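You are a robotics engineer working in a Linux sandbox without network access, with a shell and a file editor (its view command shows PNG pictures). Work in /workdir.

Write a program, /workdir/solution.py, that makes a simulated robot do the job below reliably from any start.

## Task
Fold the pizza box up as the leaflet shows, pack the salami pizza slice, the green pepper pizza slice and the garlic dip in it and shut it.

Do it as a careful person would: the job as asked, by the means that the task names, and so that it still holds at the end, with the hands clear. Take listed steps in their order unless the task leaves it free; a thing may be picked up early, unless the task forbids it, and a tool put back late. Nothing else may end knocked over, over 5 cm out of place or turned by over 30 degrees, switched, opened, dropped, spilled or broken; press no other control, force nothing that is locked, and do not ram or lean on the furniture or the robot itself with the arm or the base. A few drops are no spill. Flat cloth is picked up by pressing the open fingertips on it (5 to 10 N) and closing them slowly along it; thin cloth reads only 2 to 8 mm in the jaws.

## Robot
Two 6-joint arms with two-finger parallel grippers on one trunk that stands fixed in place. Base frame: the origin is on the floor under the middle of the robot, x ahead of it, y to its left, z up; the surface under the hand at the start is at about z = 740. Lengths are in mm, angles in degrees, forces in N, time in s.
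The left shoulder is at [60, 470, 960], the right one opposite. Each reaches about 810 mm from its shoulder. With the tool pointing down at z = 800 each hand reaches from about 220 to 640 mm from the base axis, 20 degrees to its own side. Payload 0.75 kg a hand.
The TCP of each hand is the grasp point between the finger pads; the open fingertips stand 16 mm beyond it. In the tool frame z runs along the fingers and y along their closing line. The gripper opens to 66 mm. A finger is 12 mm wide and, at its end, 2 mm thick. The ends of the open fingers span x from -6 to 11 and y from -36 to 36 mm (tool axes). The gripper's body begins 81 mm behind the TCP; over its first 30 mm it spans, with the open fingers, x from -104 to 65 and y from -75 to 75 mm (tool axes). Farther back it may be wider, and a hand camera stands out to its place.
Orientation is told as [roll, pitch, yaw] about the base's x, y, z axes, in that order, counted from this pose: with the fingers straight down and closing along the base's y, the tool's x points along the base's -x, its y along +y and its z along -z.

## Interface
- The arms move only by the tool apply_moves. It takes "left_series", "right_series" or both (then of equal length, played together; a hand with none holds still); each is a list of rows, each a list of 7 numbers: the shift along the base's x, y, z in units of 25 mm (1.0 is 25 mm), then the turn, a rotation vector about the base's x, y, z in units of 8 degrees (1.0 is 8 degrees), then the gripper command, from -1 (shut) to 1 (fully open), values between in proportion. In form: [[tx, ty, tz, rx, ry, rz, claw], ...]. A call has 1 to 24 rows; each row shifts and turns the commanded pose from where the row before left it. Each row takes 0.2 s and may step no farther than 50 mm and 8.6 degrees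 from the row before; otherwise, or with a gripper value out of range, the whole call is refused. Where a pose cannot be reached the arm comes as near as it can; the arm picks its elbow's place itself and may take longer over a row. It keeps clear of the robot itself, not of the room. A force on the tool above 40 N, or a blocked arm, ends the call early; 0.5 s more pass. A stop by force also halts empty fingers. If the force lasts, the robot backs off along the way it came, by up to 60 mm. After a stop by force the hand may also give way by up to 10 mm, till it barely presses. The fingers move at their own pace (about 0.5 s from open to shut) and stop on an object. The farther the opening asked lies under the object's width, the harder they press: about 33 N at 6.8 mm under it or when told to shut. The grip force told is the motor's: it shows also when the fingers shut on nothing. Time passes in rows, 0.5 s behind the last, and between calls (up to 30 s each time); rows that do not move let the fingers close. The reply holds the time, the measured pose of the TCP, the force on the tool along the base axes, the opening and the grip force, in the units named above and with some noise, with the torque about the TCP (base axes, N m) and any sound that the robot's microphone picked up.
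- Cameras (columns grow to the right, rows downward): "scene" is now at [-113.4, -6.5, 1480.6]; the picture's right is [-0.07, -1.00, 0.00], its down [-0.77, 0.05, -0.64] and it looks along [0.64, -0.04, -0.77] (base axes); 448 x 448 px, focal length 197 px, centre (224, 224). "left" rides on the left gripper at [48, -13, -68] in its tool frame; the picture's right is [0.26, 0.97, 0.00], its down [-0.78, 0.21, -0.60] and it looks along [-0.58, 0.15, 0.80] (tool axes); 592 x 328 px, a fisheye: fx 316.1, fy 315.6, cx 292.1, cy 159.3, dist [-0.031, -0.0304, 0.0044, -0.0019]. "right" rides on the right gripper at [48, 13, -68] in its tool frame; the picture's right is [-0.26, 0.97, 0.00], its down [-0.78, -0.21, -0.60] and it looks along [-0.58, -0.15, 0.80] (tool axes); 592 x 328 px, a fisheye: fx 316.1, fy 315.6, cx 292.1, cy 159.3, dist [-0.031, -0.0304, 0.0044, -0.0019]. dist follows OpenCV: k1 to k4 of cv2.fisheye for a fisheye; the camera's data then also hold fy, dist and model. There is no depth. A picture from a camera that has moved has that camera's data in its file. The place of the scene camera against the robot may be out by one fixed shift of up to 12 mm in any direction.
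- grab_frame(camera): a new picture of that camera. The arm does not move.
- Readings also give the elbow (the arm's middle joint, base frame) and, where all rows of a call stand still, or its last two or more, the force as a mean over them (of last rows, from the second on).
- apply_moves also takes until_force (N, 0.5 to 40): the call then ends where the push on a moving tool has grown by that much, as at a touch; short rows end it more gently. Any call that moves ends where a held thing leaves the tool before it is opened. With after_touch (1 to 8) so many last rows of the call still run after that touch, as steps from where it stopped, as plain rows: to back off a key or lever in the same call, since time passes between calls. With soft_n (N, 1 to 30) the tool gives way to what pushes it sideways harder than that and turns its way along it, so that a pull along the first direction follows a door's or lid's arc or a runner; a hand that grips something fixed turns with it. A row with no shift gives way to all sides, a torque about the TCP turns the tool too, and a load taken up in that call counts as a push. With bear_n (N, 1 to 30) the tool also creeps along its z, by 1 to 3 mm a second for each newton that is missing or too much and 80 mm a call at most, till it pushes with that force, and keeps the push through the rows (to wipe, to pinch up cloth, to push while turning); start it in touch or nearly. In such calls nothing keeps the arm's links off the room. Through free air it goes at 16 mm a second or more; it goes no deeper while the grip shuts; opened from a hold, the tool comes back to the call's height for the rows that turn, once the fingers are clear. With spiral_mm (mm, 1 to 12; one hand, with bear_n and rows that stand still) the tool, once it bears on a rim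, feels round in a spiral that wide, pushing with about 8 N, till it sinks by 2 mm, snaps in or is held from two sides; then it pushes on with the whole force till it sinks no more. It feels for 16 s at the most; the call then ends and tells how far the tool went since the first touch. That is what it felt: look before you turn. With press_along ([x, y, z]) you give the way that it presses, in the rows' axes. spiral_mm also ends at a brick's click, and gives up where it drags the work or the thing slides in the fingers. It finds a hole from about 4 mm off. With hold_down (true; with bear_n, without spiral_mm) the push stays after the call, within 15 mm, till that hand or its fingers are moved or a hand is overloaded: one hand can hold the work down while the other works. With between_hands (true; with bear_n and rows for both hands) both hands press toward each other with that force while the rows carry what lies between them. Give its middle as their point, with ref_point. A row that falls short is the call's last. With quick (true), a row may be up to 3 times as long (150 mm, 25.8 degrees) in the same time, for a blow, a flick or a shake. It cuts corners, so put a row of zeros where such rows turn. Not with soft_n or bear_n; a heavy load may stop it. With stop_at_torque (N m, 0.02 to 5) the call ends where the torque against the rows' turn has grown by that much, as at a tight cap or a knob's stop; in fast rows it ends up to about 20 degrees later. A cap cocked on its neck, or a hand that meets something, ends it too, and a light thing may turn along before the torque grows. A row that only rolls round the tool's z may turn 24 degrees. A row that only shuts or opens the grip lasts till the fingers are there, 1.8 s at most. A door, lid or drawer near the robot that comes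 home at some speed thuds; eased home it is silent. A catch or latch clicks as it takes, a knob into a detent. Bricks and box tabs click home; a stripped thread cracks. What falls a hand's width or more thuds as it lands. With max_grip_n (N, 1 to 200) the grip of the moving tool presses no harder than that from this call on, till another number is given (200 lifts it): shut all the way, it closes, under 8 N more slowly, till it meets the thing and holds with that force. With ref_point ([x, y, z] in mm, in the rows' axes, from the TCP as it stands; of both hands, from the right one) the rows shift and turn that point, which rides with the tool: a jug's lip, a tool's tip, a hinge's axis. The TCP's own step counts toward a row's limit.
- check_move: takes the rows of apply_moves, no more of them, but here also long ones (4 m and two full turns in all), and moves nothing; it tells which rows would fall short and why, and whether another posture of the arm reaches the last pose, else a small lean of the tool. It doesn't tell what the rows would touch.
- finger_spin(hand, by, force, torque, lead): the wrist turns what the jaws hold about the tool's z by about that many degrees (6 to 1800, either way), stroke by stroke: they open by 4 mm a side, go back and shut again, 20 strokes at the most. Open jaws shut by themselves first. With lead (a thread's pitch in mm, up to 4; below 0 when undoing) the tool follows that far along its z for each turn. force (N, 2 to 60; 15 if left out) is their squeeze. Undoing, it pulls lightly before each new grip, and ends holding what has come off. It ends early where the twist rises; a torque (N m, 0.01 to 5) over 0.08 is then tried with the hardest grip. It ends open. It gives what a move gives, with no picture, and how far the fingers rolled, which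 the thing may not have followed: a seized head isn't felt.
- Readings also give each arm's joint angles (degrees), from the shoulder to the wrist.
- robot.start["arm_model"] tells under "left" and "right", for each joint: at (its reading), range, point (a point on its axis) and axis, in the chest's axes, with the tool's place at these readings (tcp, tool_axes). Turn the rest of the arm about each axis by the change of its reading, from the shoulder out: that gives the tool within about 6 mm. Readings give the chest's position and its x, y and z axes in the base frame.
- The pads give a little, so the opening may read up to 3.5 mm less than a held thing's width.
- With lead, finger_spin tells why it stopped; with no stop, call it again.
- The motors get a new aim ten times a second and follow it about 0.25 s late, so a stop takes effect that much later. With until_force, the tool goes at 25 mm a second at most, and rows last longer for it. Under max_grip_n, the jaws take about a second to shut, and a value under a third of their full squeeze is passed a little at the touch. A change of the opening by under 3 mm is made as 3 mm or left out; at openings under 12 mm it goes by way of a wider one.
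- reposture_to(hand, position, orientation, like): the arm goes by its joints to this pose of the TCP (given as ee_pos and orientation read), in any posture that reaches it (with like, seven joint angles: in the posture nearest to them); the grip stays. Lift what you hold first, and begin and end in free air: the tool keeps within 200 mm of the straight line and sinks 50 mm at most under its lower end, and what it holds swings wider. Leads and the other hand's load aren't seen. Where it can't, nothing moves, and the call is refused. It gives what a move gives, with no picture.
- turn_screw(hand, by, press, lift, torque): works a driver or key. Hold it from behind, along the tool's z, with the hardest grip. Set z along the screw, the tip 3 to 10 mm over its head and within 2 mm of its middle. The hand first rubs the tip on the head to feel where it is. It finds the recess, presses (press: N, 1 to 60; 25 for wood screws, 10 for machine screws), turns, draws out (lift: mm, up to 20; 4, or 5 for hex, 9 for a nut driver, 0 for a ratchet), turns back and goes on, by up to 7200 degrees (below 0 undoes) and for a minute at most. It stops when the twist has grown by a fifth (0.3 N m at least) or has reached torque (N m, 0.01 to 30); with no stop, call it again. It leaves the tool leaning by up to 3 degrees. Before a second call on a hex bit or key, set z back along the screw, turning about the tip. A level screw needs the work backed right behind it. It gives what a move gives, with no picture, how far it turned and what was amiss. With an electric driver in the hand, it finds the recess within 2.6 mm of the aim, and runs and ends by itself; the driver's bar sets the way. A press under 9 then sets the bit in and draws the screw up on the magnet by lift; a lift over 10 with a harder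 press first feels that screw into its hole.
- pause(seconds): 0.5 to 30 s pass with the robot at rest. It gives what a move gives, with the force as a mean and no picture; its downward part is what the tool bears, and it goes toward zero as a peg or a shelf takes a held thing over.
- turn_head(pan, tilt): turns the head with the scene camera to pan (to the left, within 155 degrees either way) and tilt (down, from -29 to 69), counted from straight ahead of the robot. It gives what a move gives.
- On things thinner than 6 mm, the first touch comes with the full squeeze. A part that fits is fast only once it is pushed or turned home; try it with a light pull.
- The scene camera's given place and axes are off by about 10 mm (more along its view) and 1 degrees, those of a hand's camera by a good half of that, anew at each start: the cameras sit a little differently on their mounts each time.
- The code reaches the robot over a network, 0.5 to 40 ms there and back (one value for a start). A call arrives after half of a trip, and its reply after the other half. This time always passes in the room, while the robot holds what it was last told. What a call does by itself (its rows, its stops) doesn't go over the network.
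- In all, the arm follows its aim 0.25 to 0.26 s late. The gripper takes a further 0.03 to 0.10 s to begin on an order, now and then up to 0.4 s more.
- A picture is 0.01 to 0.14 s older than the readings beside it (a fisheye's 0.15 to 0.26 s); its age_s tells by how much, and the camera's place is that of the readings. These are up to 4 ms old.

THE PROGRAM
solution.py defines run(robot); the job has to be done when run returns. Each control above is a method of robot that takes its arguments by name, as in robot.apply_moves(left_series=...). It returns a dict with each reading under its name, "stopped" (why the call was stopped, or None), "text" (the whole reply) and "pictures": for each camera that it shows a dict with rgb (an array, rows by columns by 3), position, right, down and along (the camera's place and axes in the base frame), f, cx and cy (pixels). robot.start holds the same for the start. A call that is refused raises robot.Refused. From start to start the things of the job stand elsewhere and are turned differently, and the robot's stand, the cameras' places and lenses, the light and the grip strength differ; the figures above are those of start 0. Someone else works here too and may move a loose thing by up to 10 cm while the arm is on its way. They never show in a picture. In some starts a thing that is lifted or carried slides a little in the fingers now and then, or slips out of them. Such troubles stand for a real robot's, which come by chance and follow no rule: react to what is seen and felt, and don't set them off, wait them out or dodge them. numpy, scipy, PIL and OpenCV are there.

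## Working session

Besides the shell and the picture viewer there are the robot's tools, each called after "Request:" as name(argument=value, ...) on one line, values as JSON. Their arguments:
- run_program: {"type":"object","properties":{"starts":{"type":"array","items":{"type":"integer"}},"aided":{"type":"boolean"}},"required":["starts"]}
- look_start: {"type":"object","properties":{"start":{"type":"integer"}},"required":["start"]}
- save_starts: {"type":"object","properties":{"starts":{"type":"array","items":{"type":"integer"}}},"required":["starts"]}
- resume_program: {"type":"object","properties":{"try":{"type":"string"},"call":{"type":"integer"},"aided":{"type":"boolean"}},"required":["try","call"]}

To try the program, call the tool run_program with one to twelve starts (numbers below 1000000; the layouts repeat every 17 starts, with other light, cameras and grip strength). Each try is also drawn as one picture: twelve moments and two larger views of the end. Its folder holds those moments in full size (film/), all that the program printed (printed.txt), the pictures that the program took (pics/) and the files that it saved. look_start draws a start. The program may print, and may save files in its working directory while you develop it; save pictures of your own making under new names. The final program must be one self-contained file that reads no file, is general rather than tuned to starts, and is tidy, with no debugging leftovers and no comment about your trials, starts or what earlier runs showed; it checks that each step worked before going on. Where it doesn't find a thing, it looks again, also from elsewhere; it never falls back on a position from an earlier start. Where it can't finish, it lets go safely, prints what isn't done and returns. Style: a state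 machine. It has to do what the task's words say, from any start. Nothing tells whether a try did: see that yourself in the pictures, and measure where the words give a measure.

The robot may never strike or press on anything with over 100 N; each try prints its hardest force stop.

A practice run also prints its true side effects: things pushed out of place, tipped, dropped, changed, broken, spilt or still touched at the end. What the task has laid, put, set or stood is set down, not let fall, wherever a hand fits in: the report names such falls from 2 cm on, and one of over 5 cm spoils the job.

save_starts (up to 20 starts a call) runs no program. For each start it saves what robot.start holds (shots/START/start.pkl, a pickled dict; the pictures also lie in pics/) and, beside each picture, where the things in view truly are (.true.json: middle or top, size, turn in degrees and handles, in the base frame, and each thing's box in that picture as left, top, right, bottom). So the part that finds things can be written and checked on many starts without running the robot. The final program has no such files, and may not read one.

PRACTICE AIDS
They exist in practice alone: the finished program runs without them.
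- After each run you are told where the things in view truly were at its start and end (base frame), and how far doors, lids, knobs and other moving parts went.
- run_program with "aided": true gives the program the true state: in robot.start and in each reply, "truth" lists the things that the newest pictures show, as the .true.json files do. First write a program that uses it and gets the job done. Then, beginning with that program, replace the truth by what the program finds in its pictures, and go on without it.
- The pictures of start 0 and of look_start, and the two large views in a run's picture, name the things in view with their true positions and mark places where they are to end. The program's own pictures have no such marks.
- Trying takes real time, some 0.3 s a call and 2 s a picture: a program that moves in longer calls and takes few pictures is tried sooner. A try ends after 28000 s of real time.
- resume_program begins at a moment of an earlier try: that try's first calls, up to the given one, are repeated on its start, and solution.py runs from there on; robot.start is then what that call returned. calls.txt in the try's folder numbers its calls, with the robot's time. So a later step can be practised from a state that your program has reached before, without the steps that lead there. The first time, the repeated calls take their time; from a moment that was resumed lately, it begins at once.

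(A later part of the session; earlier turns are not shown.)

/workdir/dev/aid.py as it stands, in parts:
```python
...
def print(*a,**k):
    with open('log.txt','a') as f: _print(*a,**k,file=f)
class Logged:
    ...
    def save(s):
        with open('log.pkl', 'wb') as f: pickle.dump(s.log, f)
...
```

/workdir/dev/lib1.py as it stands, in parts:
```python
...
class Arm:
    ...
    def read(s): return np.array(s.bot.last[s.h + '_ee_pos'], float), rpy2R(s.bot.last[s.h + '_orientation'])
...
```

View /tmp/rec.png

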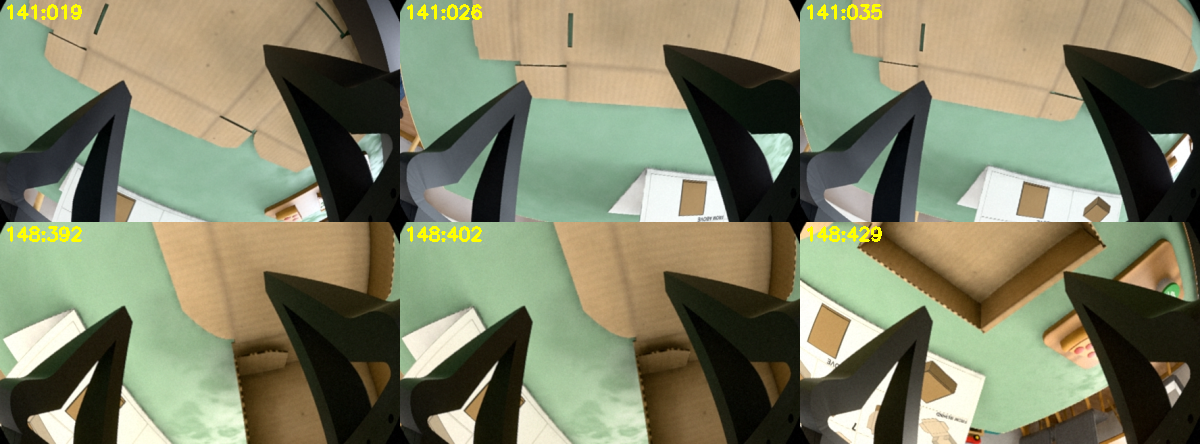

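Request:
run_program(starts=[140,143,145,150,152,153,155,156,158,165,171,183])

```text
start 140: the program ran to its end; ended at 1047 s after 580 calls; force stops 1, the hardest at 43 N; side effects: none; picture: runs/085_start140/film.png
truly, at the start (base frame, mm): pizza box middle [352.0, -178.0, 741.0], turned -9.0 degrees; salami pizza slice middle [492.0, 290.0, 761.0], turned -90.0 degrees; pizza box inside top [352.0, -177.0, 743.0], turned -9.0 degrees; green pepper pizza slice middle [405.0, 289.0, 761.0], turned 90.0 degrees; garlic dip middle [310.0, 290.0, 764.0], turned -90.0 degrees; pizza box back wall middle [370.0, -64.0, 741.0], turned to -0.0 degrees (shut 90.0, open 0.0); pizza box left back ear middle [260.0, -47.0, 741.0], turned to 0.0 degrees (shut 90.0, open 0.0); pizza box lid middle [387.0, 46.0, 741.0], turned to 0.0 degrees (shut 90.0, open 0.0); pizza box left lid wing middle [288.0, 65.0, 741.0], turned to 0.0 degrees (shut 90.0, open 0.0); pizza box right back ear middle [480.0, -81.0, 741.0], turned to 0.0 degrees (shut 90.0, open 0.0); pizza box left side middle [242.0, -161.0, 741.0], turned to 0.0 degrees (shut 90.0, open 0.0); pizza box right lid wing middle [488.0, 34.0, 741.0], turned to 0.0 degrees (shut 90.0, open 0.0); pizza serving board middle [400.0, 290.0, 746.0], turned -90.0 degrees; pizza box right side middle [462.0, -196.0, 741.0], turned to 0.0 degrees (shut 90.0, open 0.0); pizza box lid flap middle [404.0, 151.0, 741.0], turned to 0.0 degrees (shut 90.0, open 0.0); pizza box front wall middle [334.0, -293.0, 741.0], turned to -0.0 degrees (shut 90.0, open 0.0)
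truly, at the end (base frame, mm): pizza box middle [393.0, 4.0, 741.0], turned 176.0 degrees; salami pizza slice middle [423.0, 11.0, 752.0], turned 85.0 degrees; pizza box inside top [393.0, 3.0, 743.0], turned 176.0 degrees; green pepper pizza slice middle [357.0, 15.0, 752.0], turned 88.0 degrees; garlic dip middle [384.0, -39.0, 755.0], turned -111.0 degrees; pizza serving board middle [400.0, 290.0, 746.0], turned -90.0 degrees
truly, parts that move: pizza box back wall turns from 90 (shut) to 0 (open) degrees: -0 at the start, -2.5 to 90.5 on the way, 87.6 at the end; pizza box left back ear turns from 90 (shut) to 0 (open) degrees: 0 at the start, -8.9 to 156.2 on the way, 89.4 at the end; pizza box lid turns from 90 (shut) to 0 (open) degrees: 0 at the start, -1.2 to 94.7 on the way, 94.6 at the end; pizza box left lid wing turns from 90 (shut) to 0 (open) degrees: 0 at the start, 0 to 154.1 on the way, 91.1 at the end; pizza box right back ear turns from 90 (shut) to 0 (open) degrees: 0 at the start, -22.9 to 154.9 on the way, 89.4 at the end; pizza box left side turns from 90 (shut) to 0 (open) degrees: 0 at the start, 0 to 140.2 on the way, 89.6 at the end; pizza box right lid wing turns from 90 (shut) to 0 (open) degrees: 0 at the start, 0 to 153.5 on the way, 90.7 at the end; pizza box right side turns from 90 (shut) to 0 (open) degrees: 0 at the start, 0 to 145.8 on the way, 89.9 at the end

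start 143: the program ran to its end; ended at 1202 s after 658 calls; force stops 1, the hardest at 41 N; side effects: none; picture: runs/085_start143/film.png
truly, at the start (base frame, mm): pizza box middle [406.0, -88.0, 741.0], turned 3.0 degrees; salami pizza slice middle [542.0, 390.0, 761.0], turned -90.0 degrees; pizza box inside top [406.0, -86.0, 743.0], turned 3.0 degrees; green pepper pizza slice middle [455.0, 389.0, 761.0], turned 90.0 degrees; garlic dip middle [360.0, 390.0, 764.0], turned -90.0 degrees; pizza box left side middle [295.0, -95.0, 741.0], turned to 0.0 degrees (shut 90.0, open 0.0); pizza box left back ear middle [289.0, 21.0, 741.0], turned to 0.0 degrees (shut 90.0, open 0.0); pizza box back wall middle [399.0, 28.0, 741.0], turned to -0.0 degrees (shut 90.0, open 0.0); pizza box left front ear middle [302.0, -212.0, 741.0], turned to -0.0 degrees (shut 90.0, open 0.0); pizza box front wall middle [413.0, -204.0, 741.0], turned to -0.0 degrees (shut 90.0, open 0.0); pizza box right side middle [517.0, -82.0, 741.0], turned to 0.0 degrees (shut 90.0, open 0.0); pizza box right back ear middle [510.0, 34.0, 741.0], turned to 0.0 degrees (shut 90.0, open 0.0); pizza box left lid wing middle [292.0, 136.0, 741.0], turned to 0.0 degrees (shut 90.0, open 0.0); pizza box lid middle [393.0, 139.0, 741.0], turned to 0.0 degrees (shut 90.0, open 0.0); pizza box wall top middle [415.0, -232.0, 741.0], turned to -0.0 degrees (shut 90.0, open 0.0); pizza box inner wall middle [416.0, -259.0, 741.0], turned to 0.0 degrees (shut 90.0, open 0.0)
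truly, at the end (base frame, mm): pizza box middle [397.0, 8.0, 741.0], turned 179.0 degrees; salami pizza slice middle [428.0, 18.0, 752.0], turned 89.0 degrees; pizza box inside top [397.0, 6.0, 743.0], turned 179.0 degrees; green pepper pizza slice middle [363.0, 11.0, 752.0], turned 91.0 degrees; garlic dip middle [393.0, -34.0, 755.0], turned -130.0 degrees; pizza serving board middle [450.0, 390.0, 746.0], turned -90.0 degrees
truly, parts that move: pizza box left side turns from 90 (shut) to 0 (open) degrees: 0 at the start, 0 to 141.3 on the way, 89.6 at the end; pizza box left back ear turns from 90 (shut) to 0 (open) degrees: 0 at the start, -11.2 to 153.3 on the way, 89.4 at the end; pizza box back wall turns from 90 (shut) to 0 (open) degrees: -0 at the start, -3 to 90.7 on the way, 87.6 at the end; pizza box left front ear turns from 90 (shut) to 0 (open) degrees: -0 at the start, -10.9 to 157.9 on the way, 90 at the end; pizza box front wall turns from 90 (shut) to 0 (open) degrees: -0 at the start, -0.9 to 90.6 on the way, 89.4 at the end; pizza box right side turns from 90 (shut) to 0 (open) degrees: 0 at the start, 0 to 142.9 on the way, 90.2 at the end; pizza box right back ear turns from 90 (shut) to 0 (open) degrees: 0 at the start, -14.5 to 155.8 on the way, 89.5 at the end; pizza box left lid wing turns from 90 (shut) to 0 (open) degrees: 0 at the start, 0 to 152.8 on the way, 90.2 at the end
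fold_flaps: the tray has slipped from under the hand

start 145: the program ran to its end; ended at 1066 s after 606 calls; force stops 0; side effects: none; picture: runs/085_start145/film.png
truly, at the start (base frame, mm): pizza box middle [322.0, -167.0, 741.0], turned 12.0 degrees; salami pizza slice middle [489.0, 345.0, 761.0], turned -90.0 degrees; pizza box inside top [322.0, -166.0, 743.0], turned 12.0 degrees; green pepper pizza slice middle [402.0, 344.0, 761.0], turned 90.0 degrees; garlic dip middle [307.0, 345.0, 764.0], turned -90.0 degrees; pizza box right back ear middle [408.0, -32.0, 741.0], turned to 0.0 degrees (shut 90.0, open 0.0); pizza box right lid wing middle [375.0, 79.0, 741.0], turned to 0.0 degrees (shut 90.0, open 0.0); pizza box back wall middle [299.0, -53.0, 741.0], turned to -0.0 degrees (shut 90.0, open 0.0); pizza box lid middle [276.0, 55.0, 741.0], turned to -0.0 degrees (shut 90.0, open 0.0); pizza box right side middle [431.0, -145.0, 741.0], turned to 0.0 degrees (shut 90.0, open 0.0); pizza box left lid wing middle [177.0, 38.0, 741.0], turned to 0.0 degrees (shut 90.0, open 0.0); pizza box lid flap middle [255.0, 160.0, 741.0], turned to 0.0 degrees (shut 90.0, open 0.0); pizza box left back ear middle [190.0, -76.0, 741.0], turned to 0.0 degrees (shut 90.0, open 0.0); pizza box left side middle [213.0, -190.0, 741.0], turned to -0.0 degrees (shut 90.0, open 0.0); pizza serving board middle [397.0, 345.0, 746.0], turned -90.0 degrees; pizza box right front ear middle [455.0, -260.0, 741.0], turned to -0.0 degrees (shut 90.0, open 0.0)
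truly, at the end (base frame, mm): pizza box middle [401.0, 9.0, 741.0], turned 174.0 degrees; salami pizza slice middle [435.0, 16.0, 752.0], turned 83.0 degrees; pizza box inside top [401.0, 7.0, 743.0], turned 174.0 degrees; green pepper pizza slice middle [370.0, 14.0, 752.0], turned 86.0 degrees; garlic dip middle [398.0, -37.0, 755.0], turned -122.0 degrees; pizza serving board middle [397.0, 345.0, 746.0], turned -90.0 degrees
truly, parts that move: pizza box right back ear turns from 90 (shut) to 0 (open) degrees: 0 at the start, -16.9 to 160 on the way, 89.4 at the end; pizza box right lid wing turns from 90 (shut) to 0 (open) degrees: 0 at the start, 0 to 150.8 on the way, 89.3 at the end; pizza box back wall turns from 90 (shut) to 0 (open) degrees: -0 at the start, -2.6 to 90.6 on the way, 87.6 at the end; pizza box lid turns from 90 (shut) to 0 (open) degrees: -0 at the start, -1.3 to 94.7 on the way, 94.6 at the end; pizza box right side turns from 90 (shut) to 0 (open) degrees: 0 at the start, 0 to 143.5 on the way, 90.1 at the end; pizza box left lid wing turns from 90 (shut) to 0 (open) degrees: 0 at the start, 0 to 153.4 on the way, 90.4 at the end; pizza box lid flap turns from 90 (shut) to 0 (open) degrees: 0 at the start, 0 to 141.4 on the way, 85.1 at the end; pizza box left back ear turns from 90 (shut) to 0 (open) degrees: 0 at the start, -11.4 to 155.2 on the way, 89.4 at the end
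roll_front: the box does not look as it should

start 150: the program ran to its end; ended at 1043 s after 563 calls; force stops 0; side effects: none; picture: runs/085_start150/film.png
truly, at the start (base frame, mm): pizza box middle [358.0, -113.0, 741.0], turned 6.0 degrees; salami pizza slice middle [492.0, 341.0, 761.0], turned -90.0 degrees; pizza box inside top [358.0, -111.0, 743.0], turned 6.0 degrees; green pepper pizza slice middle [405.0, 339.0, 761.0], turned 90.0 degrees; garlic dip middle [310.0, 340.0, 764.0], turned -90.0 degrees; pizza box back wall middle [345.0, 3.0, 741.0], turned to -0.0 degrees (shut 90.0, open 0.0); pizza box right back ear middle [456.0, 15.0, 741.0], turned to 0.0 degrees (shut 90.0, open 0.0); pizza box left back ear middle [235.0, -10.0, 741.0], turned to 0.0 degrees (shut 90.0, open 0.0); pizza box lid middle [333.0, 113.0, 741.0], turned to 0.0 degrees (shut 90.0, open 0.0); pizza box right lid wing middle [433.0, 128.0, 741.0], turned to 0.0 degrees (shut 90.0, open 0.0); pizza box right side middle [469.0, -100.0, 741.0], turned to 0.0 degrees (shut 90.0, open 0.0); pizza box left lid wing middle [232.0, 105.0, 741.0], turned to 0.0 degrees (shut 90.0, open 0.0); pizza box left side middle [248.0, -125.0, 741.0], turned to 0.0 degrees (shut 90.0, open 0.0); pizza serving board middle [400.0, 340.0, 746.0], turned -90.0 degrees; pizza box lid flap middle [321.0, 219.0, 741.0], turned to 0.0 degrees (shut 90.0, open 0.0); pizza box front wall middle [371.0, -228.0, 741.0], turned to -0.0 degrees (shut 90.0, open 0.0)
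truly, at the end (base frame, mm): pizza box middle [398.0, 5.0, 741.0], turned 177.0 degrees; salami pizza slice middle [430.0, 11.0, 752.0], turned 85.0 degrees; pizza box inside top [398.0, 3.0, 743.0], turned 177.0 degrees; green pepper pizza slice middle [365.0, 9.0, 752.0], turned 90.0 degrees; garlic dip middle [397.0, -40.0, 755.0], turned -119.0 degrees; pizza serving board middle [400.0, 340.0, 746.0], turned -90.0 degrees
truly, parts that move: pizza box back wall turns from 90 (shut) to 0 (open) degrees: -0 at the start, -1.5 to 90.6 on the way, 87.6 at the end; pizza box right back ear turns from 90 (shut) to 0 (open) degrees: 0 at the start, -14.7 to 160.1 on the way, 89.4 at the end; pizza box left back ear turns from 90 (shut) to 0 (open) degrees: 0 at the start, -13.5 to 156.4 on the way, 89.4 at the end; pizza box lid turns from 90 (shut) to 0 (open) degrees: 0 at the start, -1.2 to 94.7 on the way, 94.6 at the end; pizza box right lid wing turns from 90 (shut) to 0 (open) degrees: 0 at the start, 0 to 153.9 on the way, 91.2 at the end; pizza box right side turns from 90 (shut) to 0 (open) degrees: 0 at the start, 0 to 143 on the way, 89.6 at the end; pizza box left lid wing turns from 90 (shut) to 0 (open) degrees: 0 at the start, 0 to 157.8 on the way, 93.3 at the end; pizza box left side turns from 90 (shut) to 0 (open) degrees: 0 at the start, 0 to 142.4 on the way, 89.6 at the end

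start 152: the program ran to its end; ended at 987 s after 535 calls; force stops 0; side effects: none; picture: runs/085_start152/film.png
truly, at the start (base frame, mm): pizza box middle [328.0, -195.0, 741.0], turned 6.0 degrees; salami pizza slice middle [492.0, 291.0, 761.0], turned -90.0 degrees; pizza box inside top [328.0, -193.0, 743.0], turned 6.0 degrees; green pepper pizza slice middle [405.0, 289.0, 761.0], turned 90.0 degrees; garlic dip middle [310.0, 290.0, 764.0], turned -90.0 degrees; pizza serving board middle [400.0, 290.0, 746.0], turned -90.0 degrees; pizza box back wall middle [316.0, -80.0, 741.0], turned to -0.0 degrees (shut 90.0, open 0.0); pizza box left back ear middle [206.0, -92.0, 741.0], turned to 0.0 degrees (shut 90.0, open 0.0); pizza box lid flap middle [292.0, 137.0, 741.0], turned to 0.0 degrees (shut 90.0, open 0.0); pizza box lid middle [304.0, 31.0, 741.0], turned to 0.0 degrees (shut 90.0, open 0.0); pizza box left lid wing middle [203.0, 23.0, 741.0], turned to 0.0 degrees (shut 90.0, open 0.0); pizza box left side middle [218.0, -207.0, 741.0], turned to 0.0 degrees (shut 90.0, open 0.0); pizza box right back ear middle [426.0, -68.0, 741.0], turned to 0.0 degrees (shut 90.0, open 0.0); pizza box right lid wing middle [404.0, 45.0, 741.0], turned to 0.0 degrees (shut 90.0, open 0.0); pizza box right side middle [439.0, -183.0, 741.0], turned to 0.0 degrees (shut 90.0, open 0.0); pizza box front wall middle [341.0, -311.0, 741.0], turned to -0.0 degrees (shut 90.0, open 0.0)
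truly, at the end (base frame, mm): pizza box middle [391.0, 6.0, 741.0], turned 175.0 degrees; salami pizza slice middle [426.0, 15.0, 752.0], turned 84.0 degrees; pizza box inside top [391.0, 4.0, 743.0], turned 175.0 degrees; green pepper pizza slice middle [357.0, 14.0, 752.0], turned 87.0 degrees; garlic dip middle [388.0, -35.0, 755.0], turned -112.0 degrees; pizza serving board middle [400.0, 290.0, 746.0], turned -90.0 degrees
truly, parts that move: pizza box back wall turns from 90 (shut) to 0 (open) degrees: -0 at the start, -1.6 to 90.6 on the way, 87.6 at the end; pizza box left back ear turns from 90 (shut) to 0 (open) degrees: 0 at the start, -12.6 to 156.8 on the way, 89.4 at the end; pizza box lid flap turns from 90 (shut) to 0 (open) degrees: 0 at the start, 0 to 143.5 on the way, 85.1 at the end; pizza box lid turns from 90 (shut) to 0 (open) degrees: 0 at the start, -1.2 to 94.7 on the way, 94.6 at the end; pizza box left lid wing turns from 90 (shut) to 0 (open) degrees: 0 at the start, 0 to 155.5 on the way, 91.6 at the end; pizza box left side turns from 90 (shut) to 0 (open) degrees: 0 at the start, 0 to 142 on the way, 90 at the end; pizza box right back ear turns from 90 (shut) to 0 (open) degrees: 0 at the start, -25.3 to 157.8 on the way, 89.4 at the end; pizza box right lid wing turns from 90 (shut) to 0 (open) degrees: 0 at the start, 0 to 154.1 on the way, 90.9 at the end

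start 153: the program ran to its end; ended at 1173 s after 630 calls; force stops 1, the hardest at 40 N; side effects: none; picture: runs/085_start153/film.png
truly, at the start (base frame, mm): pizza box middle [539.0, -265.0, 741.0], turned 5.0 degrees; salami pizza slice middle [636.0, 243.0, 761.0], turned -90.0 degrees; pizza box inside top [539.0, -263.0, 743.0], turned 5.0 degrees; green pepper pizza slice middle [549.0, 242.0, 761.0], turned 90.0 degrees; garlic dip middle [454.0, 243.0, 764.0], turned -90.0 degrees; pizza box left back ear middle [418.0, -160.0, 741.0], turned to 0.0 degrees (shut 90.0, open 0.0); pizza box left lid wing middle [417.0, -45.0, 741.0], turned to 0.0 degrees (shut 90.0, open 0.0); pizza box left side middle [428.0, -275.0, 741.0], turned to 0.0 degrees (shut 90.0, open 0.0); pizza box back wall middle [528.0, -149.0, 741.0], turned to -0.0 degrees (shut 90.0, open 0.0); pizza box lid middle [518.0, -39.0, 741.0], turned to 0.0 degrees (shut 90.0, open 0.0); pizza box left front ear middle [439.0, -392.0, 741.0], turned to -0.0 degrees (shut 90.0, open 0.0); pizza box lid flap middle [508.0, 67.0, 741.0], turned to 0.0 degrees (shut 90.0, open 0.0); pizza box right back ear middle [639.0, -140.0, 741.0], turned to 0.0 degrees (shut 90.0, open 0.0); pizza box right lid wing middle [618.0, -26.0, 741.0], turned to 0.0 degrees (shut 90.0, open 0.0); pizza box front wall middle [550.0, -381.0, 741.0], turned to -0.0 degrees (shut 90.0, open 0.0)
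truly, at the end (base frame, mm): pizza box middle [419.0, 11.0, 741.0], turned 177.0 degrees; salami pizza slice middle [454.0, 17.0, 752.0], turned 85.0 degrees; pizza box inside top [419.0, 10.0, 743.0], turned 177.0 degrees; green pepper pizza slice middle [382.0, 17.0, 752.0], turned 89.0 degrees; garlic dip middle [418.0, -35.0, 755.0], turned -118.0 degrees; pizza serving board middle [544.0, 243.0, 746.0], turned -90.0 degrees
truly, parts that move: pizza box left back ear turns from 90 (shut) to 0 (open) degrees: 0 at the start, -9.5 to 153.7 on the way, 89.4 at the end; pizza box left lid wing turns from 90 (shut) to 0 (open) degrees: 0 at the start, 0 to 156.8 on the way, 92.7 at the end; pizza box left side turns from 90 (shut) to 0 (open) degrees: 0 at the start, 0 to 140.5 on the way, 89.6 at the end; pizza box back wall turns from 90 (shut) to 0 (open) degrees: -0 at the start, -1.3 to 90.5 on the way, 87.6 at the end; pizza box lid turns from 90 (shut) to 0 (open) degrees: 0 at the start, -1.7 to 94.7 on the way, 94.6 at the end; pizza box left front ear turns from 90 (shut) to 0 (open) degrees: -0 at the start, -9.2 to 158.5 on the way, 89.6 at the end; pizza box lid flap turns from 90 (shut) to 0 (open) degrees: 0 at the start, 0 to 142.4 on the way, 85.1 at the end; pizza box right back ear turns from 90 (shut) to 0 (open) degrees: 0 at the start, -23.4 to 154.5 on the way, 89.5 at the end

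start 155: the program ran to its end; ended at 1039 s after 576 calls; force stops 1, the hardest at 43 N; side effects: none; picture: runs/085_start155/film.png
truly, at the start (base frame, mm): pizza box middle [264.0, -195.0, 741.0], turned -5.0 degrees; salami pizza slice middle [442.0, 290.0, 761.0], turned -90.0 degrees; pizza box inside top [264.0, -193.0, 743.0], turned -5.0 degrees; green pepper pizza slice middle [355.0, 289.0, 761.0], turned 90.0 degrees; garlic dip middle [260.0, 290.0, 764.0], turned -90.0 degrees; pizza serving board middle [350.0, 290.0, 746.0], turned -90.0 degrees; pizza box right back ear middle [385.0, -90.0, 741.0], turned to 0.0 degrees (shut 90.0, open 0.0); pizza box back wall middle [275.0, -79.0, 741.0], turned to -0.0 degrees (shut 90.0, open 0.0); pizza box lid flap middle [295.0, 138.0, 741.0], turned to 0.0 degrees (shut 90.0, open 0.0); pizza box right side middle [375.0, -205.0, 741.0], turned to 0.0 degrees (shut 90.0, open 0.0); pizza box right lid wing middle [386.0, 25.0, 741.0], turned to 0.0 degrees (shut 90.0, open 0.0); pizza box lid middle [285.0, 32.0, 741.0], turned to 0.0 degrees (shut 90.0, open 0.0); pizza box left back ear middle [164.0, -69.0, 741.0], turned to 0.0 degrees (shut 90.0, open 0.0); pizza box left side middle [153.0, -184.0, 741.0], turned to -0.0 degrees (shut 90.0, open 0.0); pizza box left lid wing middle [185.0, 44.0, 741.0], turned to 0.0 degrees (shut 90.0, open 0.0); pizza box right front ear middle [363.0, -322.0, 741.0], turned to -0.0 degrees (shut 90.0, open 0.0)
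truly, at the end (base frame, mm): pizza box middle [407.0, -5.0, 741.0], turned 172.0 degrees; salami pizza slice middle [442.0, 2.0, 752.0], turned 82.0 degrees; pizza box inside top [407.0, -7.0, 743.0], turned 172.0 degrees; green pepper pizza slice middle [374.0, 7.0, 752.0], turned 85.0 degrees; garlic dip middle [398.0, -46.0, 755.0], turned -104.0 degrees; pizza serving board middle [350.0, 290.0, 746.0], turned -90.0 degrees
truly, parts that move: pizza box right back ear turns from 90 (shut) to 0 (open) degrees: 0 at the start, -21.3 to 154.2 on the way, 89.5 at the end; pizza box back wall turns from 90 (shut) to 0 (open) degrees: -0 at the start, -1 to 90.5 on the way, 87.6 at the end; pizza box lid flap turns from 90 (shut) to 0 (open) degrees: 0 at the start, 0 to 146.5 on the way, 85.1 at the end; pizza box right side turns from 90 (shut) to 0 (open) degrees: 0 at the start, 0 to 145.2 on the way, 90.3 at the end; pizza box right lid wing turns from 90 (shut) to 0 (open) degrees: 0 at the start, 0 to 154.6 on the way, 91.5 at the end; pizza box lid turns from 90 (shut) to 0 (open) degrees: 0 at the start, -1.2 to 94.7 on the way, 94.6 at the end; pizza box left back ear turns from 90 (shut) to 0 (open) degrees: 0 at the start, -8.7 to 155.7 on the way, 89.5 at the end; pizza box left side turns from 90 (shut) to 0 (open) degrees: -0 at the start, -0 to 140.2 on the way, 91.1 at the end

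start 156: the program ran to its end; ended at 1060 s after 601 calls; force stops 1, the hardest at 40 N; side effects: none; picture: runs/085_start156/film.png
truly, at the start (base frame, mm): pizza box middle [329.0, -65.0, 741.0], turned -5.0 degrees; salami pizza slice middle [440.0, 452.0, 761.0], turned -89.0 degrees; pizza box inside top [329.0, -63.0, 743.0], turned -5.0 degrees; green pepper pizza slice middle [353.0, 450.0, 761.0], turned 91.0 degrees; garlic dip middle [258.0, 449.0, 764.0], turned -89.0 degrees; pizza box back wall middle [339.0, 51.0, 741.0], turned to -0.0 degrees (shut 90.0, open 0.0); pizza box left back ear middle [228.0, 60.0, 741.0], turned to 0.0 degrees (shut 90.0, open 0.0); pizza box left side middle [218.0, -55.0, 741.0], turned to 0.0 degrees (shut 90.0, open 0.0); pizza box lid middle [349.0, 162.0, 741.0], turned to 0.0 degrees (shut 90.0, open 0.0); pizza box left lid wing middle [248.0, 174.0, 741.0], turned to 0.0 degrees (shut 90.0, open 0.0); pizza box right back ear middle [449.0, 41.0, 741.0], turned to 0.0 degrees (shut 90.0, open 0.0); pizza box right side middle [440.0, -74.0, 741.0], turned to 0.0 degrees (shut 90.0, open 0.0); pizza serving board middle [348.0, 450.0, 746.0], turned -89.0 degrees; pizza box front wall middle [319.0, -181.0, 741.0], turned to -0.0 degrees (shut 90.0, open 0.0); pizza box lid flap middle [358.0, 268.0, 741.0], turned to 0.0 degrees (shut 90.0, open 0.0); pizza box left front ear middle [208.0, -172.0, 741.0], turned to -0.0 degrees (shut 90.0, open 0.0)
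truly, at the end (base frame, mm): pizza box middle [394.0, -5.0, 741.0], turned 178.0 degrees; salami pizza slice middle [426.0, 6.0, 752.0], turned 88.0 degrees; pizza box inside top [394.0, -6.0, 743.0], turned 178.0 degrees; green pepper pizza slice middle [358.0, 2.0, 752.0], turned 91.0 degrees; garlic dip middle [392.0, -49.0, 755.0], turned -135.0 degrees; pizza serving board middle [348.0, 450.0, 746.0], turned -89.0 degrees
truly, parts that move: pizza box back wall turns from 90 (shut) to 0 (open) degrees: -0 at the start, -2.4 to 90.6 on the way, 87.6 at the end; pizza box left back ear turns from 90 (shut) to 0 (open) degrees: 0 at the start, -12 to 156.9 on the way, 89.4 at the end; pizza box left side turns from 90 (shut) to 0 (open) degrees: 0 at the start, 0 to 141.7 on the way, 89.6 at the end; pizza box lid turns from 90 (shut) to 0 (open) degrees: 0 at the start, -1.2 to 94.7 on the way, 94.6 at the end; pizza box left lid wing turns from 90 (shut) to 0 (open) degrees: 0 at the start, 0 to 161.8 on the way, 95.5 at the end; pizza box right back ear turns from 90 (shut) to 0 (open) degrees: 0 at the start, -13.4 to 157.6 on the way, 89.4 at the end; pizza box right side turns from 90 (shut) to 0 (open) degrees: 0 at the start, 0 to 142.4 on the way, 89.6 at the end; pizza box front wall turns from 90 (shut) to 0 (open) degrees: -0 at the start, -0.2 to 90.5 on the way, 89.4 at the end
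fold_sides: the box does not look as it should

start 158: the program ran to its end; ended at 1026 s after 573 calls; force stops 0; side effects: none; picture: runs/085_start158/film.png
truly, at the start (base frame, mm): pizza box middle [289.0, -90.0, 741.0], turned 11.0 degrees; salami pizza slice middle [442.0, 390.0, 761.0], turned -90.0 degrees; pizza box inside top [288.0, -88.0, 743.0], turned 11.0 degrees; green pepper pizza slice middle [355.0, 389.0, 761.0], turned 90.0 degrees; garlic dip middle [260.0, 390.0, 764.0], turned -90.0 degrees; pizza box back wall middle [266.0, 24.0, 741.0], turned to -0.0 degrees (shut 90.0, open 0.0); pizza box right back ear middle [375.0, 45.0, 741.0], turned to 0.0 degrees (shut 90.0, open 0.0); pizza box lid middle [245.0, 133.0, 741.0], turned to -0.0 degrees (shut 90.0, open 0.0); pizza box left back ear middle [157.0, 2.0, 741.0], turned to 0.0 degrees (shut 90.0, open 0.0); pizza box right lid wing middle [343.0, 156.0, 741.0], turned to 0.0 degrees (shut 90.0, open 0.0); pizza box right side middle [398.0, -68.0, 741.0], turned to 0.0 degrees (shut 90.0, open 0.0); pizza box left lid wing middle [145.0, 117.0, 741.0], turned to 0.0 degrees (shut 90.0, open 0.0); pizza box left side middle [180.0, -111.0, 741.0], turned to 0.0 degrees (shut 90.0, open 0.0); pizza box lid flap middle [224.0, 237.0, 741.0], turned to 0.0 degrees (shut 90.0, open 0.0); pizza serving board middle [350.0, 390.0, 746.0], turned -90.0 degrees; pizza box front wall middle [311.0, -204.0, 741.0], turned to -0.0 degrees (shut 90.0, open 0.0)
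truly, at the end (base frame, mm): pizza box middle [398.0, 6.0, 741.0], turned 176.0 degrees; salami pizza slice middle [434.0, 15.0, 752.0], turned 85.0 degrees; pizza box inside top [398.0, 4.0, 743.0], turned 176.0 degrees; green pepper pizza slice middle [363.0, 12.0, 752.0], turned 89.0 degrees; garlic dip middle [398.0, -39.0, 755.0], turned -124.0 degrees; pizza serving board middle [350.0, 390.0, 746.0], turned -90.0 degrees
truly, parts that move: pizza box back wall turns from 90 (shut) to 0 (open) degrees: -0 at the start, -3 to 90.5 on the way, 87.6 at the end; pizza box right back ear turns from 90 (shut) to 0 (open) degrees: 0 at the start, -16.5 to 154.8 on the way, 89.4 at the end; pizza box lid turns from 90 (shut) to 0 (open) degrees: -0 at the start, -1.2 to 94.7 on the way, 94.6 at the end; pizza box left back ear turns from 90 (shut) to 0 (open) degrees: 0 at the start, -11.3 to 154.1 on the way, 89.4 at the end; pizza box right lid wing turns from 90 (shut) to 0 (open) degrees: 0 at the start, 0 to 154.1 on the way, 91.5 at the end; pizza box right side turns from 90 (shut) to 0 (open) degrees: 0 at the start, 0 to 143.4 on the way, 89.6 at the end; pizza box left lid wing turns from 90 (shut) to 0 (open) degrees: 0 at the start, 0 to 157 on the way, 92.7 at the end; pizza box left side turns from 90 (shut) to 0 (open) degrees: 0 at the start, 0 to 141.3 on the way, 89.6 at the end

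start 165: the program ran to its end; ended at 1009 s after 557 calls; force stops 0; side effects: none; picture: runs/085_start165/film.png
truly, at the start (base frame, mm): pizza box middle [306.0, -211.0, 741.0], turned -7.0 degrees; salami pizza slice middle [442.0, 290.0, 761.0], turned -90.0 degrees; pizza box inside top [306.0, -210.0, 743.0], turned -7.0 degrees; green pepper pizza slice middle [355.0, 289.0, 761.0], turned 90.0 degrees; garlic dip middle [260.0, 290.0, 764.0], turned -90.0 degrees; pizza box back wall middle [320.0, -96.0, 741.0], turned to -0.0 degrees (shut 90.0, open 0.0); pizza serving board middle [350.0, 290.0, 746.0], turned -90.0 degrees; pizza box lid middle [333.0, 14.0, 741.0], turned to 0.0 degrees (shut 90.0, open 0.0); pizza box right back ear middle [430.0, -110.0, 741.0], turned to 0.0 degrees (shut 90.0, open 0.0); pizza box right lid wing middle [434.0, 5.0, 741.0], turned to 0.0 degrees (shut 90.0, open 0.0); pizza box left back ear middle [210.0, -83.0, 741.0], turned to 0.0 degrees (shut 90.0, open 0.0); pizza box left lid wing middle [233.0, 30.0, 741.0], turned to 0.0 degrees (shut 90.0, open 0.0); pizza box right side middle [416.0, -225.0, 741.0], turned to 0.0 degrees (shut 90.0, open 0.0); pizza box left side middle [196.0, -198.0, 741.0], turned to 0.0 degrees (shut 90.0, open 0.0); pizza box lid flap middle [346.0, 120.0, 741.0], turned to 0.0 degrees (shut 90.0, open 0.0); pizza box front wall middle [292.0, -327.0, 741.0], turned to -0.0 degrees (shut 90.0, open 0.0)
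truly, at the end (base frame, mm): pizza box middle [398.0, -1.0, 741.0], turned 175.0 degrees; salami pizza slice middle [431.0, 11.0, 752.0], turned 84.0 degrees; pizza box inside top [398.0, -3.0, 743.0], turned 175.0 degrees; green pepper pizza slice middle [364.0, 6.0, 752.0], turned 88.0 degrees; garlic dip middle [395.0, -44.0, 755.0], turned -105.0 degrees; pizza serving board middle [350.0, 290.0, 746.0], turned -90.0 degrees
truly, parts that move: pizza box back wall turns from 90 (shut) to 0 (open) degrees: -0 at the start, -1 to 90.5 on the way, 87.6 at the end; pizza box lid turns from 90 (shut) to 0 (open) degrees: 0 at the start, -1.2 to 94.7 on the way, 94.6 at the end; pizza box right back ear turns from 90 (shut) to 0 (open) degrees: 0 at the start, -27.7 to 153.8 on the way, 89.5 at the end; pizza box right lid wing turns from 90 (shut) to 0 (open) degrees: 0 at the start, 0 to 154.6 on the way, 91.5 at the end; pizza box left back ear turns from 90 (shut) to 0 (open) degrees: 0 at the start, -10.3 to 156.3 on the way, 89.5 at the end; pizza box left lid wing turns from 90 (shut) to 0 (open) degrees: 0 at the start, 0 to 157.9 on the way, 93.1 at the end; pizza box right side turns from 90 (shut) to 0 (open) degrees: 0 at the start, 0 to 147.3 on the way, 90.7 at the end; pizza box left side turns from 90 (shut) to 0 (open) degrees: 0 at the start, 0 to 140.9 on the way, 90.3 at the end

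start 171: the program ran to its end; ended at 1139 s after 614 calls; force stops 0; side effects: none; picture: runs/085_start171/film.png
truly, at the start (base frame, mm): pizza box middle [496.0, -273.0, 741.0], turned 10.0 degrees; salami pizza slice middle [642.0, 241.0, 761.0], turned -90.0 degrees; pizza box inside top [495.0, -272.0, 743.0], turned 10.0 degrees; green pepper pizza slice middle [555.0, 239.0, 761.0], turned 90.0 degrees; garlic dip middle [460.0, 240.0, 764.0], turned -90.0 degrees; pizza box left lid wing middle [355.0, -65.0, 741.0], turned to 0.0 degrees (shut 90.0, open 0.0); pizza box left back ear middle [366.0, -179.0, 741.0], turned to 0.0 degrees (shut 90.0, open 0.0); pizza box lid middle [455.0, -50.0, 741.0], turned to 0.0 degrees (shut 90.0, open 0.0); pizza box back wall middle [475.0, -159.0, 741.0], turned to -0.0 degrees (shut 90.0, open 0.0); pizza serving board middle [550.0, 240.0, 746.0], turned -90.0 degrees; pizza box lid flap middle [436.0, 55.0, 741.0], turned to 0.0 degrees (shut 90.0, open 0.0); pizza box left side middle [386.0, -293.0, 741.0], turned to 0.0 degrees (shut 90.0, open 0.0); pizza box right lid wing middle [554.0, -28.0, 741.0], turned to 0.0 degrees (shut 90.0, open 0.0); pizza box right back ear middle [584.0, -140.0, 741.0], turned to 0.0 degrees (shut 90.0, open 0.0); pizza box right side middle [605.0, -253.0, 741.0], turned to 0.0 degrees (shut 90.0, open 0.0); pizza box left front ear middle [408.0, -409.0, 741.0], turned to -0.0 degrees (shut 90.0, open 0.0)
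truly, at the end (base frame, mm): pizza box middle [423.0, 15.0, 741.0], turned 175.0 degrees; salami pizza slice middle [459.0, 21.0, 752.0], turned 83.0 degrees; pizza box inside top [423.0, 13.0, 743.0], turned 175.0 degrees; green pepper pizza slice middle [390.0, 22.0, 752.0], turned 88.0 degrees; garlic dip middle [419.0, -32.0, 755.0], turned -115.0 degrees; pizza serving board middle [550.0, 240.0, 746.0], turned -90.0 degrees
truly, parts that move: pizza box left lid wing turns from 90 (shut) to 0 (open) degrees: 0 at the start, -0.1 to 155.9 on the way, 92 at the end; pizza box left back ear turns from 90 (shut) to 0 (open) degrees: 0 at the start, -12.3 to 155.8 on the way, 89.4 at the end; pizza box lid turns from 90 (shut) to 0 (open) degrees: 0 at the start, -1.7 to 94.7 on the way, 94.6 at the end; pizza box back wall turns from 90 (shut) to 0 (open) degrees: -0 at the start, -1.2 to 90.6 on the way, 87.6 at the end; pizza box lid flap turns from 90 (shut) to 0 (open) degrees: 0 at the start, 0 to 141.2 on the way, 85.1 at the end; pizza box left side turns from 90 (shut) to 0 (open) degrees: 0 at the start, 0 to 141.8 on the way, 89.6 at the end; pizza box right lid wing turns from 90 (shut) to 0 (open) degrees: 0 at the start, 0 to 153 on the way, 90.6 at the end; pizza box right back ear turns from 90 (shut) to 0 (open) degrees: 0 at the start, -14.3 to 156.3 on the way, 89.5 at the end

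start 183: the program ran to its end; ended at 1081 s after 595 calls; force stops 0; side effects: none; picture: runs/085_start183/film.png
truly, at the start (base frame, mm): pizza box middle [309.0, -257.0, 741.0], turned -15.0 degrees; salami pizza slice middle [442.0, 241.0, 761.0], turned -90.0 degrees; pizza box inside top [309.0, -255.0, 743.0], turned -15.0 degrees; green pepper pizza slice middle [355.0, 239.0, 761.0], turned 90.0 degrees; garlic dip middle [260.0, 240.0, 764.0], turned -90.0 degrees; pizza box lid flap middle [396.0, 65.0, 741.0], turned to 0.0 degrees (shut 90.0, open 0.0); pizza serving board middle [350.0, 240.0, 746.0], turned -90.0 degrees; pizza box left lid wing middle [271.0, -8.0, 741.0], turned to 0.0 degrees (shut 90.0, open 0.0); pizza box lid middle [368.0, -38.0, 741.0], turned to 0.0 degrees (shut 90.0, open 0.0); pizza box right lid wing middle [467.0, -61.0, 741.0], turned to 0.0 degrees (shut 90.0, open 0.0); pizza box left back ear middle [232.0, -116.0, 741.0], turned to 0.0 degrees (shut 90.0, open 0.0); pizza box back wall middle [339.0, -145.0, 741.0], turned to -0.0 degrees (shut 90.0, open 0.0); pizza box left side middle [201.0, -228.0, 741.0], turned to 0.0 degrees (shut 90.0, open 0.0); pizza box right back ear middle [446.0, -174.0, 741.0], turned to 0.0 degrees (shut 90.0, open 0.0); pizza box right side middle [416.0, -286.0, 741.0], turned to 0.0 degrees (shut 90.0, open 0.0); pizza box left front ear middle [171.0, -341.0, 741.0], turned to -0.0 degrees (shut 90.0, open 0.0)
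truly, at the end (base frame, mm): pizza box middle [398.0, 3.0, 741.0], turned 174.0 degrees; salami pizza slice middle [432.0, 13.0, 752.0], turned 84.0 degrees; pizza box inside top [398.0, 1.0, 743.0], turned 174.0 degrees; green pepper pizza slice middle [365.0, 12.0, 752.0], turned 87.0 degrees; garlic dip middle [395.0, -38.0, 755.0], turned -98.0 degrees; pizza serving board middle [350.0, 240.0, 746.0], turned -90.0 degrees
truly, parts that move: pizza box lid flap turns from 90 (shut) to 0 (open) degrees: 0 at the start, 0 to 142.6 on the way, 85.1 at the end; pizza box left lid wing turns from 90 (shut) to 0 (open) degrees: 0 at the start, 0 to 158.2 on the way, 93.7 at the end; pizza box lid turns from 90 (shut) to 0 (open) degrees: 0 at the start, -1.2 to 94.7 on the way, 94.6 at the end; pizza box right lid wing turns from 90 (shut) to 0 (open) degrees: 0 at the start, 0 to 154.3 on the way, 91.2 at the end; pizza box left back ear turns from 90 (shut) to 0 (open) degrees: 0 at the start, -12.7 to 154 on the way, 89.4 at the end; pizza box back wall turns from 90 (shut) to 0 (open) degrees: -0 at the start, -2.1 to 90.5 on the way, 87.6 at the end; pizza box left side turns from 90 (shut) to 0 (open) degrees: 0 at the start, 0 to 142.1 on the way, 89.6 at the end; pizza box right back ear turns from 90 (shut) to 0 (open) degrees: 0 at the start, -27.8 to 156.3 on the way, 89.4 at the end
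```

```bash
cd /workdir && cmp solution.py dev/clean_v2.py && echo same && wc -l solution.py && ls -d runs/085* && python3 - <<'E'
import glob
from PIL import Image, ImageDraw
ds=sorted(glob.glob('runs/085_start*/'))
ims=[]
for d in ds:
    ps=sorted(glob.glob(d+'pics/*right*.png'))
    im=Image.open(ps[-1]).convert('RGB')
    ImageDraw.Draw(im).text((5,5),d+ps[-1].split('/')[-1],fill=(255,255,0))
    ims.append(im)
w,h=ims[0].size
M=Image.new('RGB',(w*3,h*4))
for i,im in enumerate(ims): M.paste(im,((i%3)*w,(i//3)*h))
M.save('/tmp/ends.png'); print(M.size,len(ims))
E
```

```text
same
2092 solution.py
runs/085_start140
runs/085_start143
runs/085_start145
runs/085_start150
runs/085_start152
runs/085_start153
runs/085_start155
runs/085_start156
runs/085_start158
runs/085_start165
runs/085_start171
runs/085_start183
(1776, 1312) 12
```

View /tmp/ends.png

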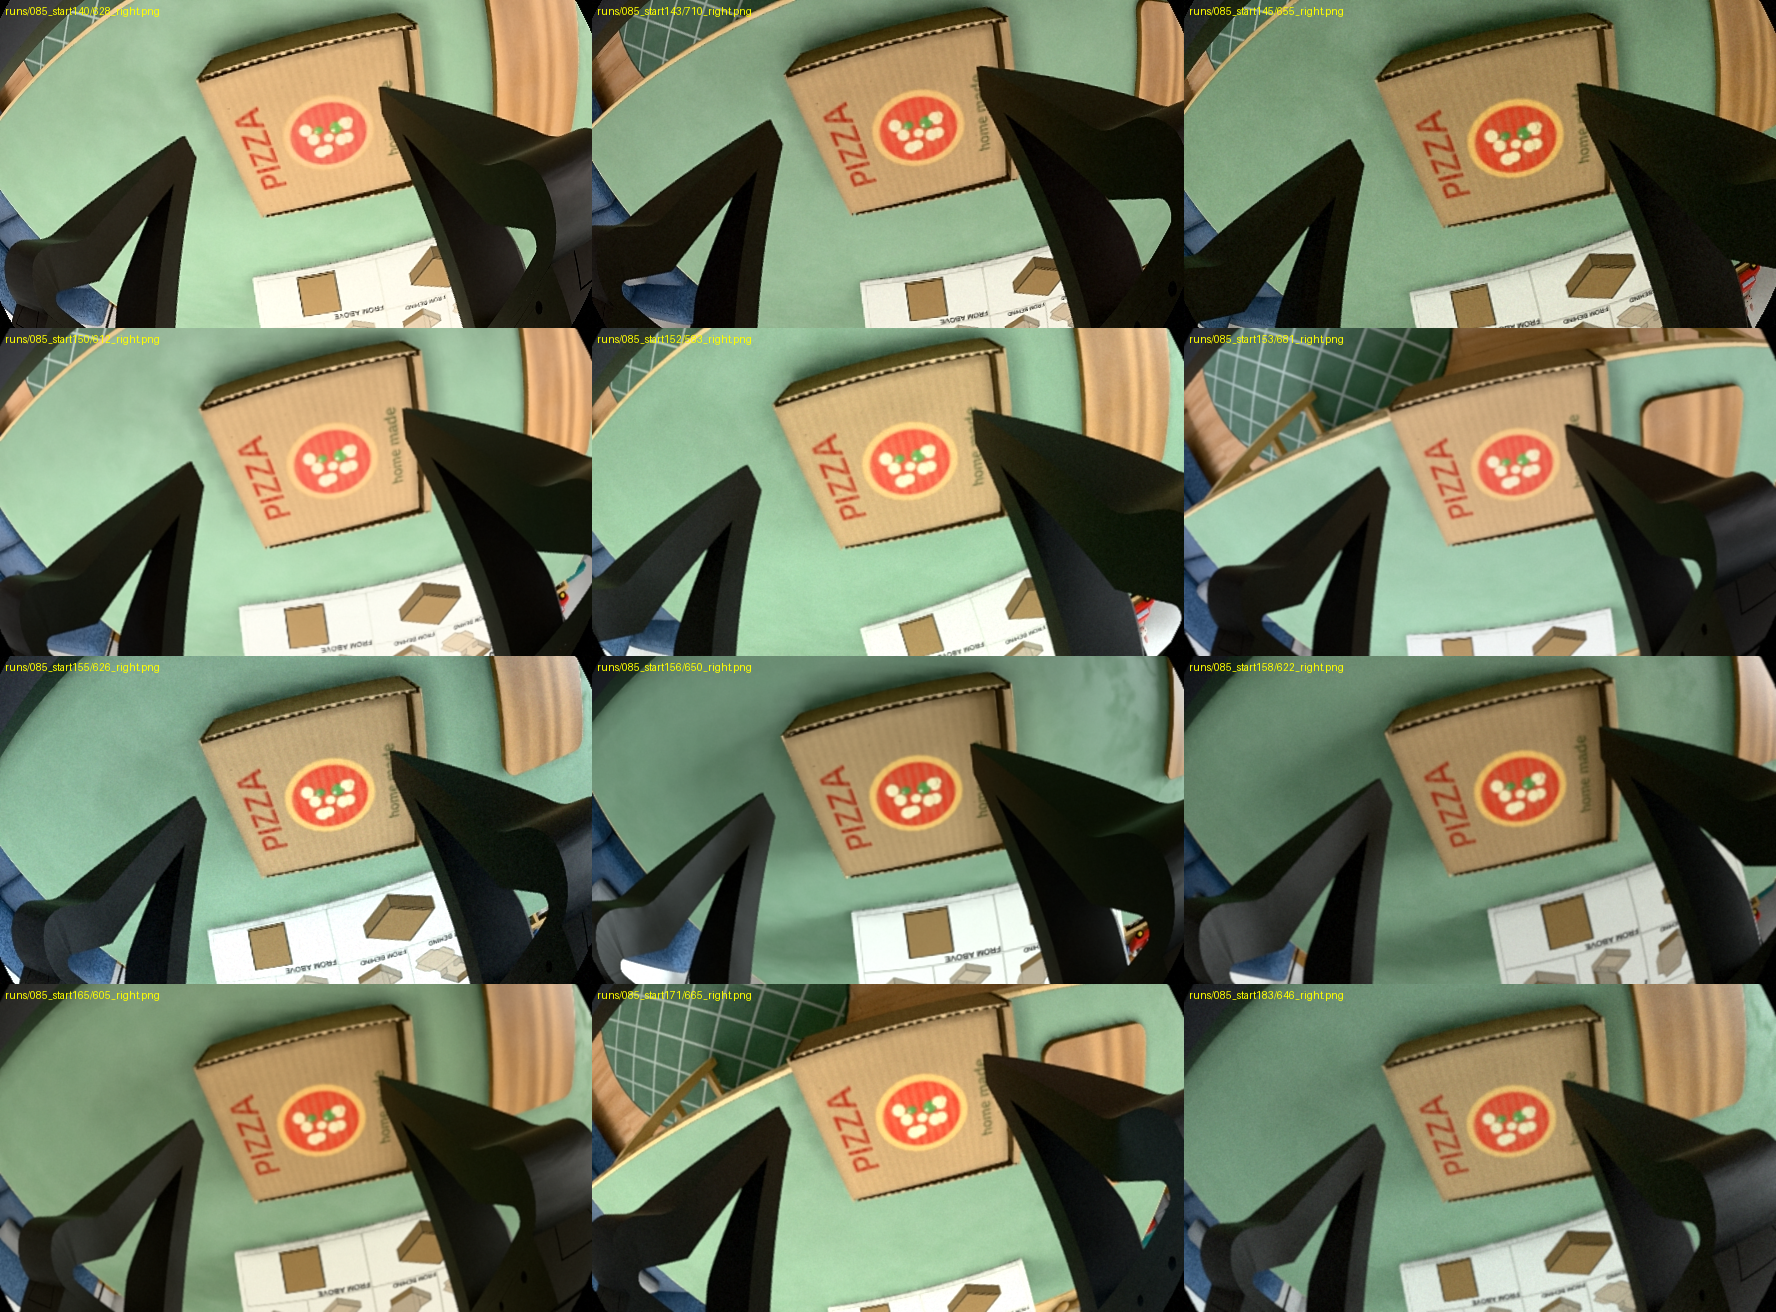

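```bash
cd /workdir && ls runs/085_start143 runs/085_start143/film && for d in runs/085_start*; do echo "== $d"; cat $d/printed.txt | tail -5; done; ls runs | tail -30
```

```text
runs/085_start143:
calls.txt
film
film.png
pics
printed.txt
solution.py

runs/085_start143/film:
00_0s.png
01_32s.png
02_69s.png
03_105s.png
04_180s.png
05_251s.png
06_432s.png
07_597s.png
08_771s.png
09_903s.png
10_1055s.png
11_1202s.png
== runs/085_start140
== runs/085_start143
fold_flaps: the tray has slipped from under the hand
== runs/085_start145
roll_front: the box does not look as it should
== runs/085_start150
== runs/085_start152
== runs/085_start153
== runs/085_start155
== runs/085_start156
fold_sides: the box does not look as it should
== runs/085_start158
== runs/085_start165
== runs/085_start171
== runs/085_start183
081_start123
081_start126
081_start128
081_start130
082_start74
083_start74
084_start136
084_start137
084_start138
084_start139
084_start141
084_start142
084_start144
084_start146
084_start147
084_start148
084_start149
084_start151
085_start140
085_start143
085_start145
085_start150
085_start152
085_start153
085_start155
085_start156
085_start158
085_start165
085_start171
085_start183
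```

```bash
cd /workdir && for d in runs/084_start* runs/085_start*; do cmp -s solution.py $d/solution.py && echo -n "ok " || echo -n "DIFF($d) "; done; echo; for d in runs/084_start*; do [ -s $d/printed.txt ] && { echo "== $d"; cat $d/printed.txt; }; done; grep -nE "open\(|truth|imwrite|\.save\(|pickle|np\.load" solution.py | head; python3 -c "import ast;ast.parse(open('solution.py').read());print('parses')"
```

```text
ok ok ok ok ok ok ok ok ok ok ok ok ok ok ok ok ok ok ok ok ok ok ok ok 
== runs/084_start141
fold_sides: the box does not look as it should
== runs/084_start148
fold_flaps: the tray has slipped from under the hand
parses
```

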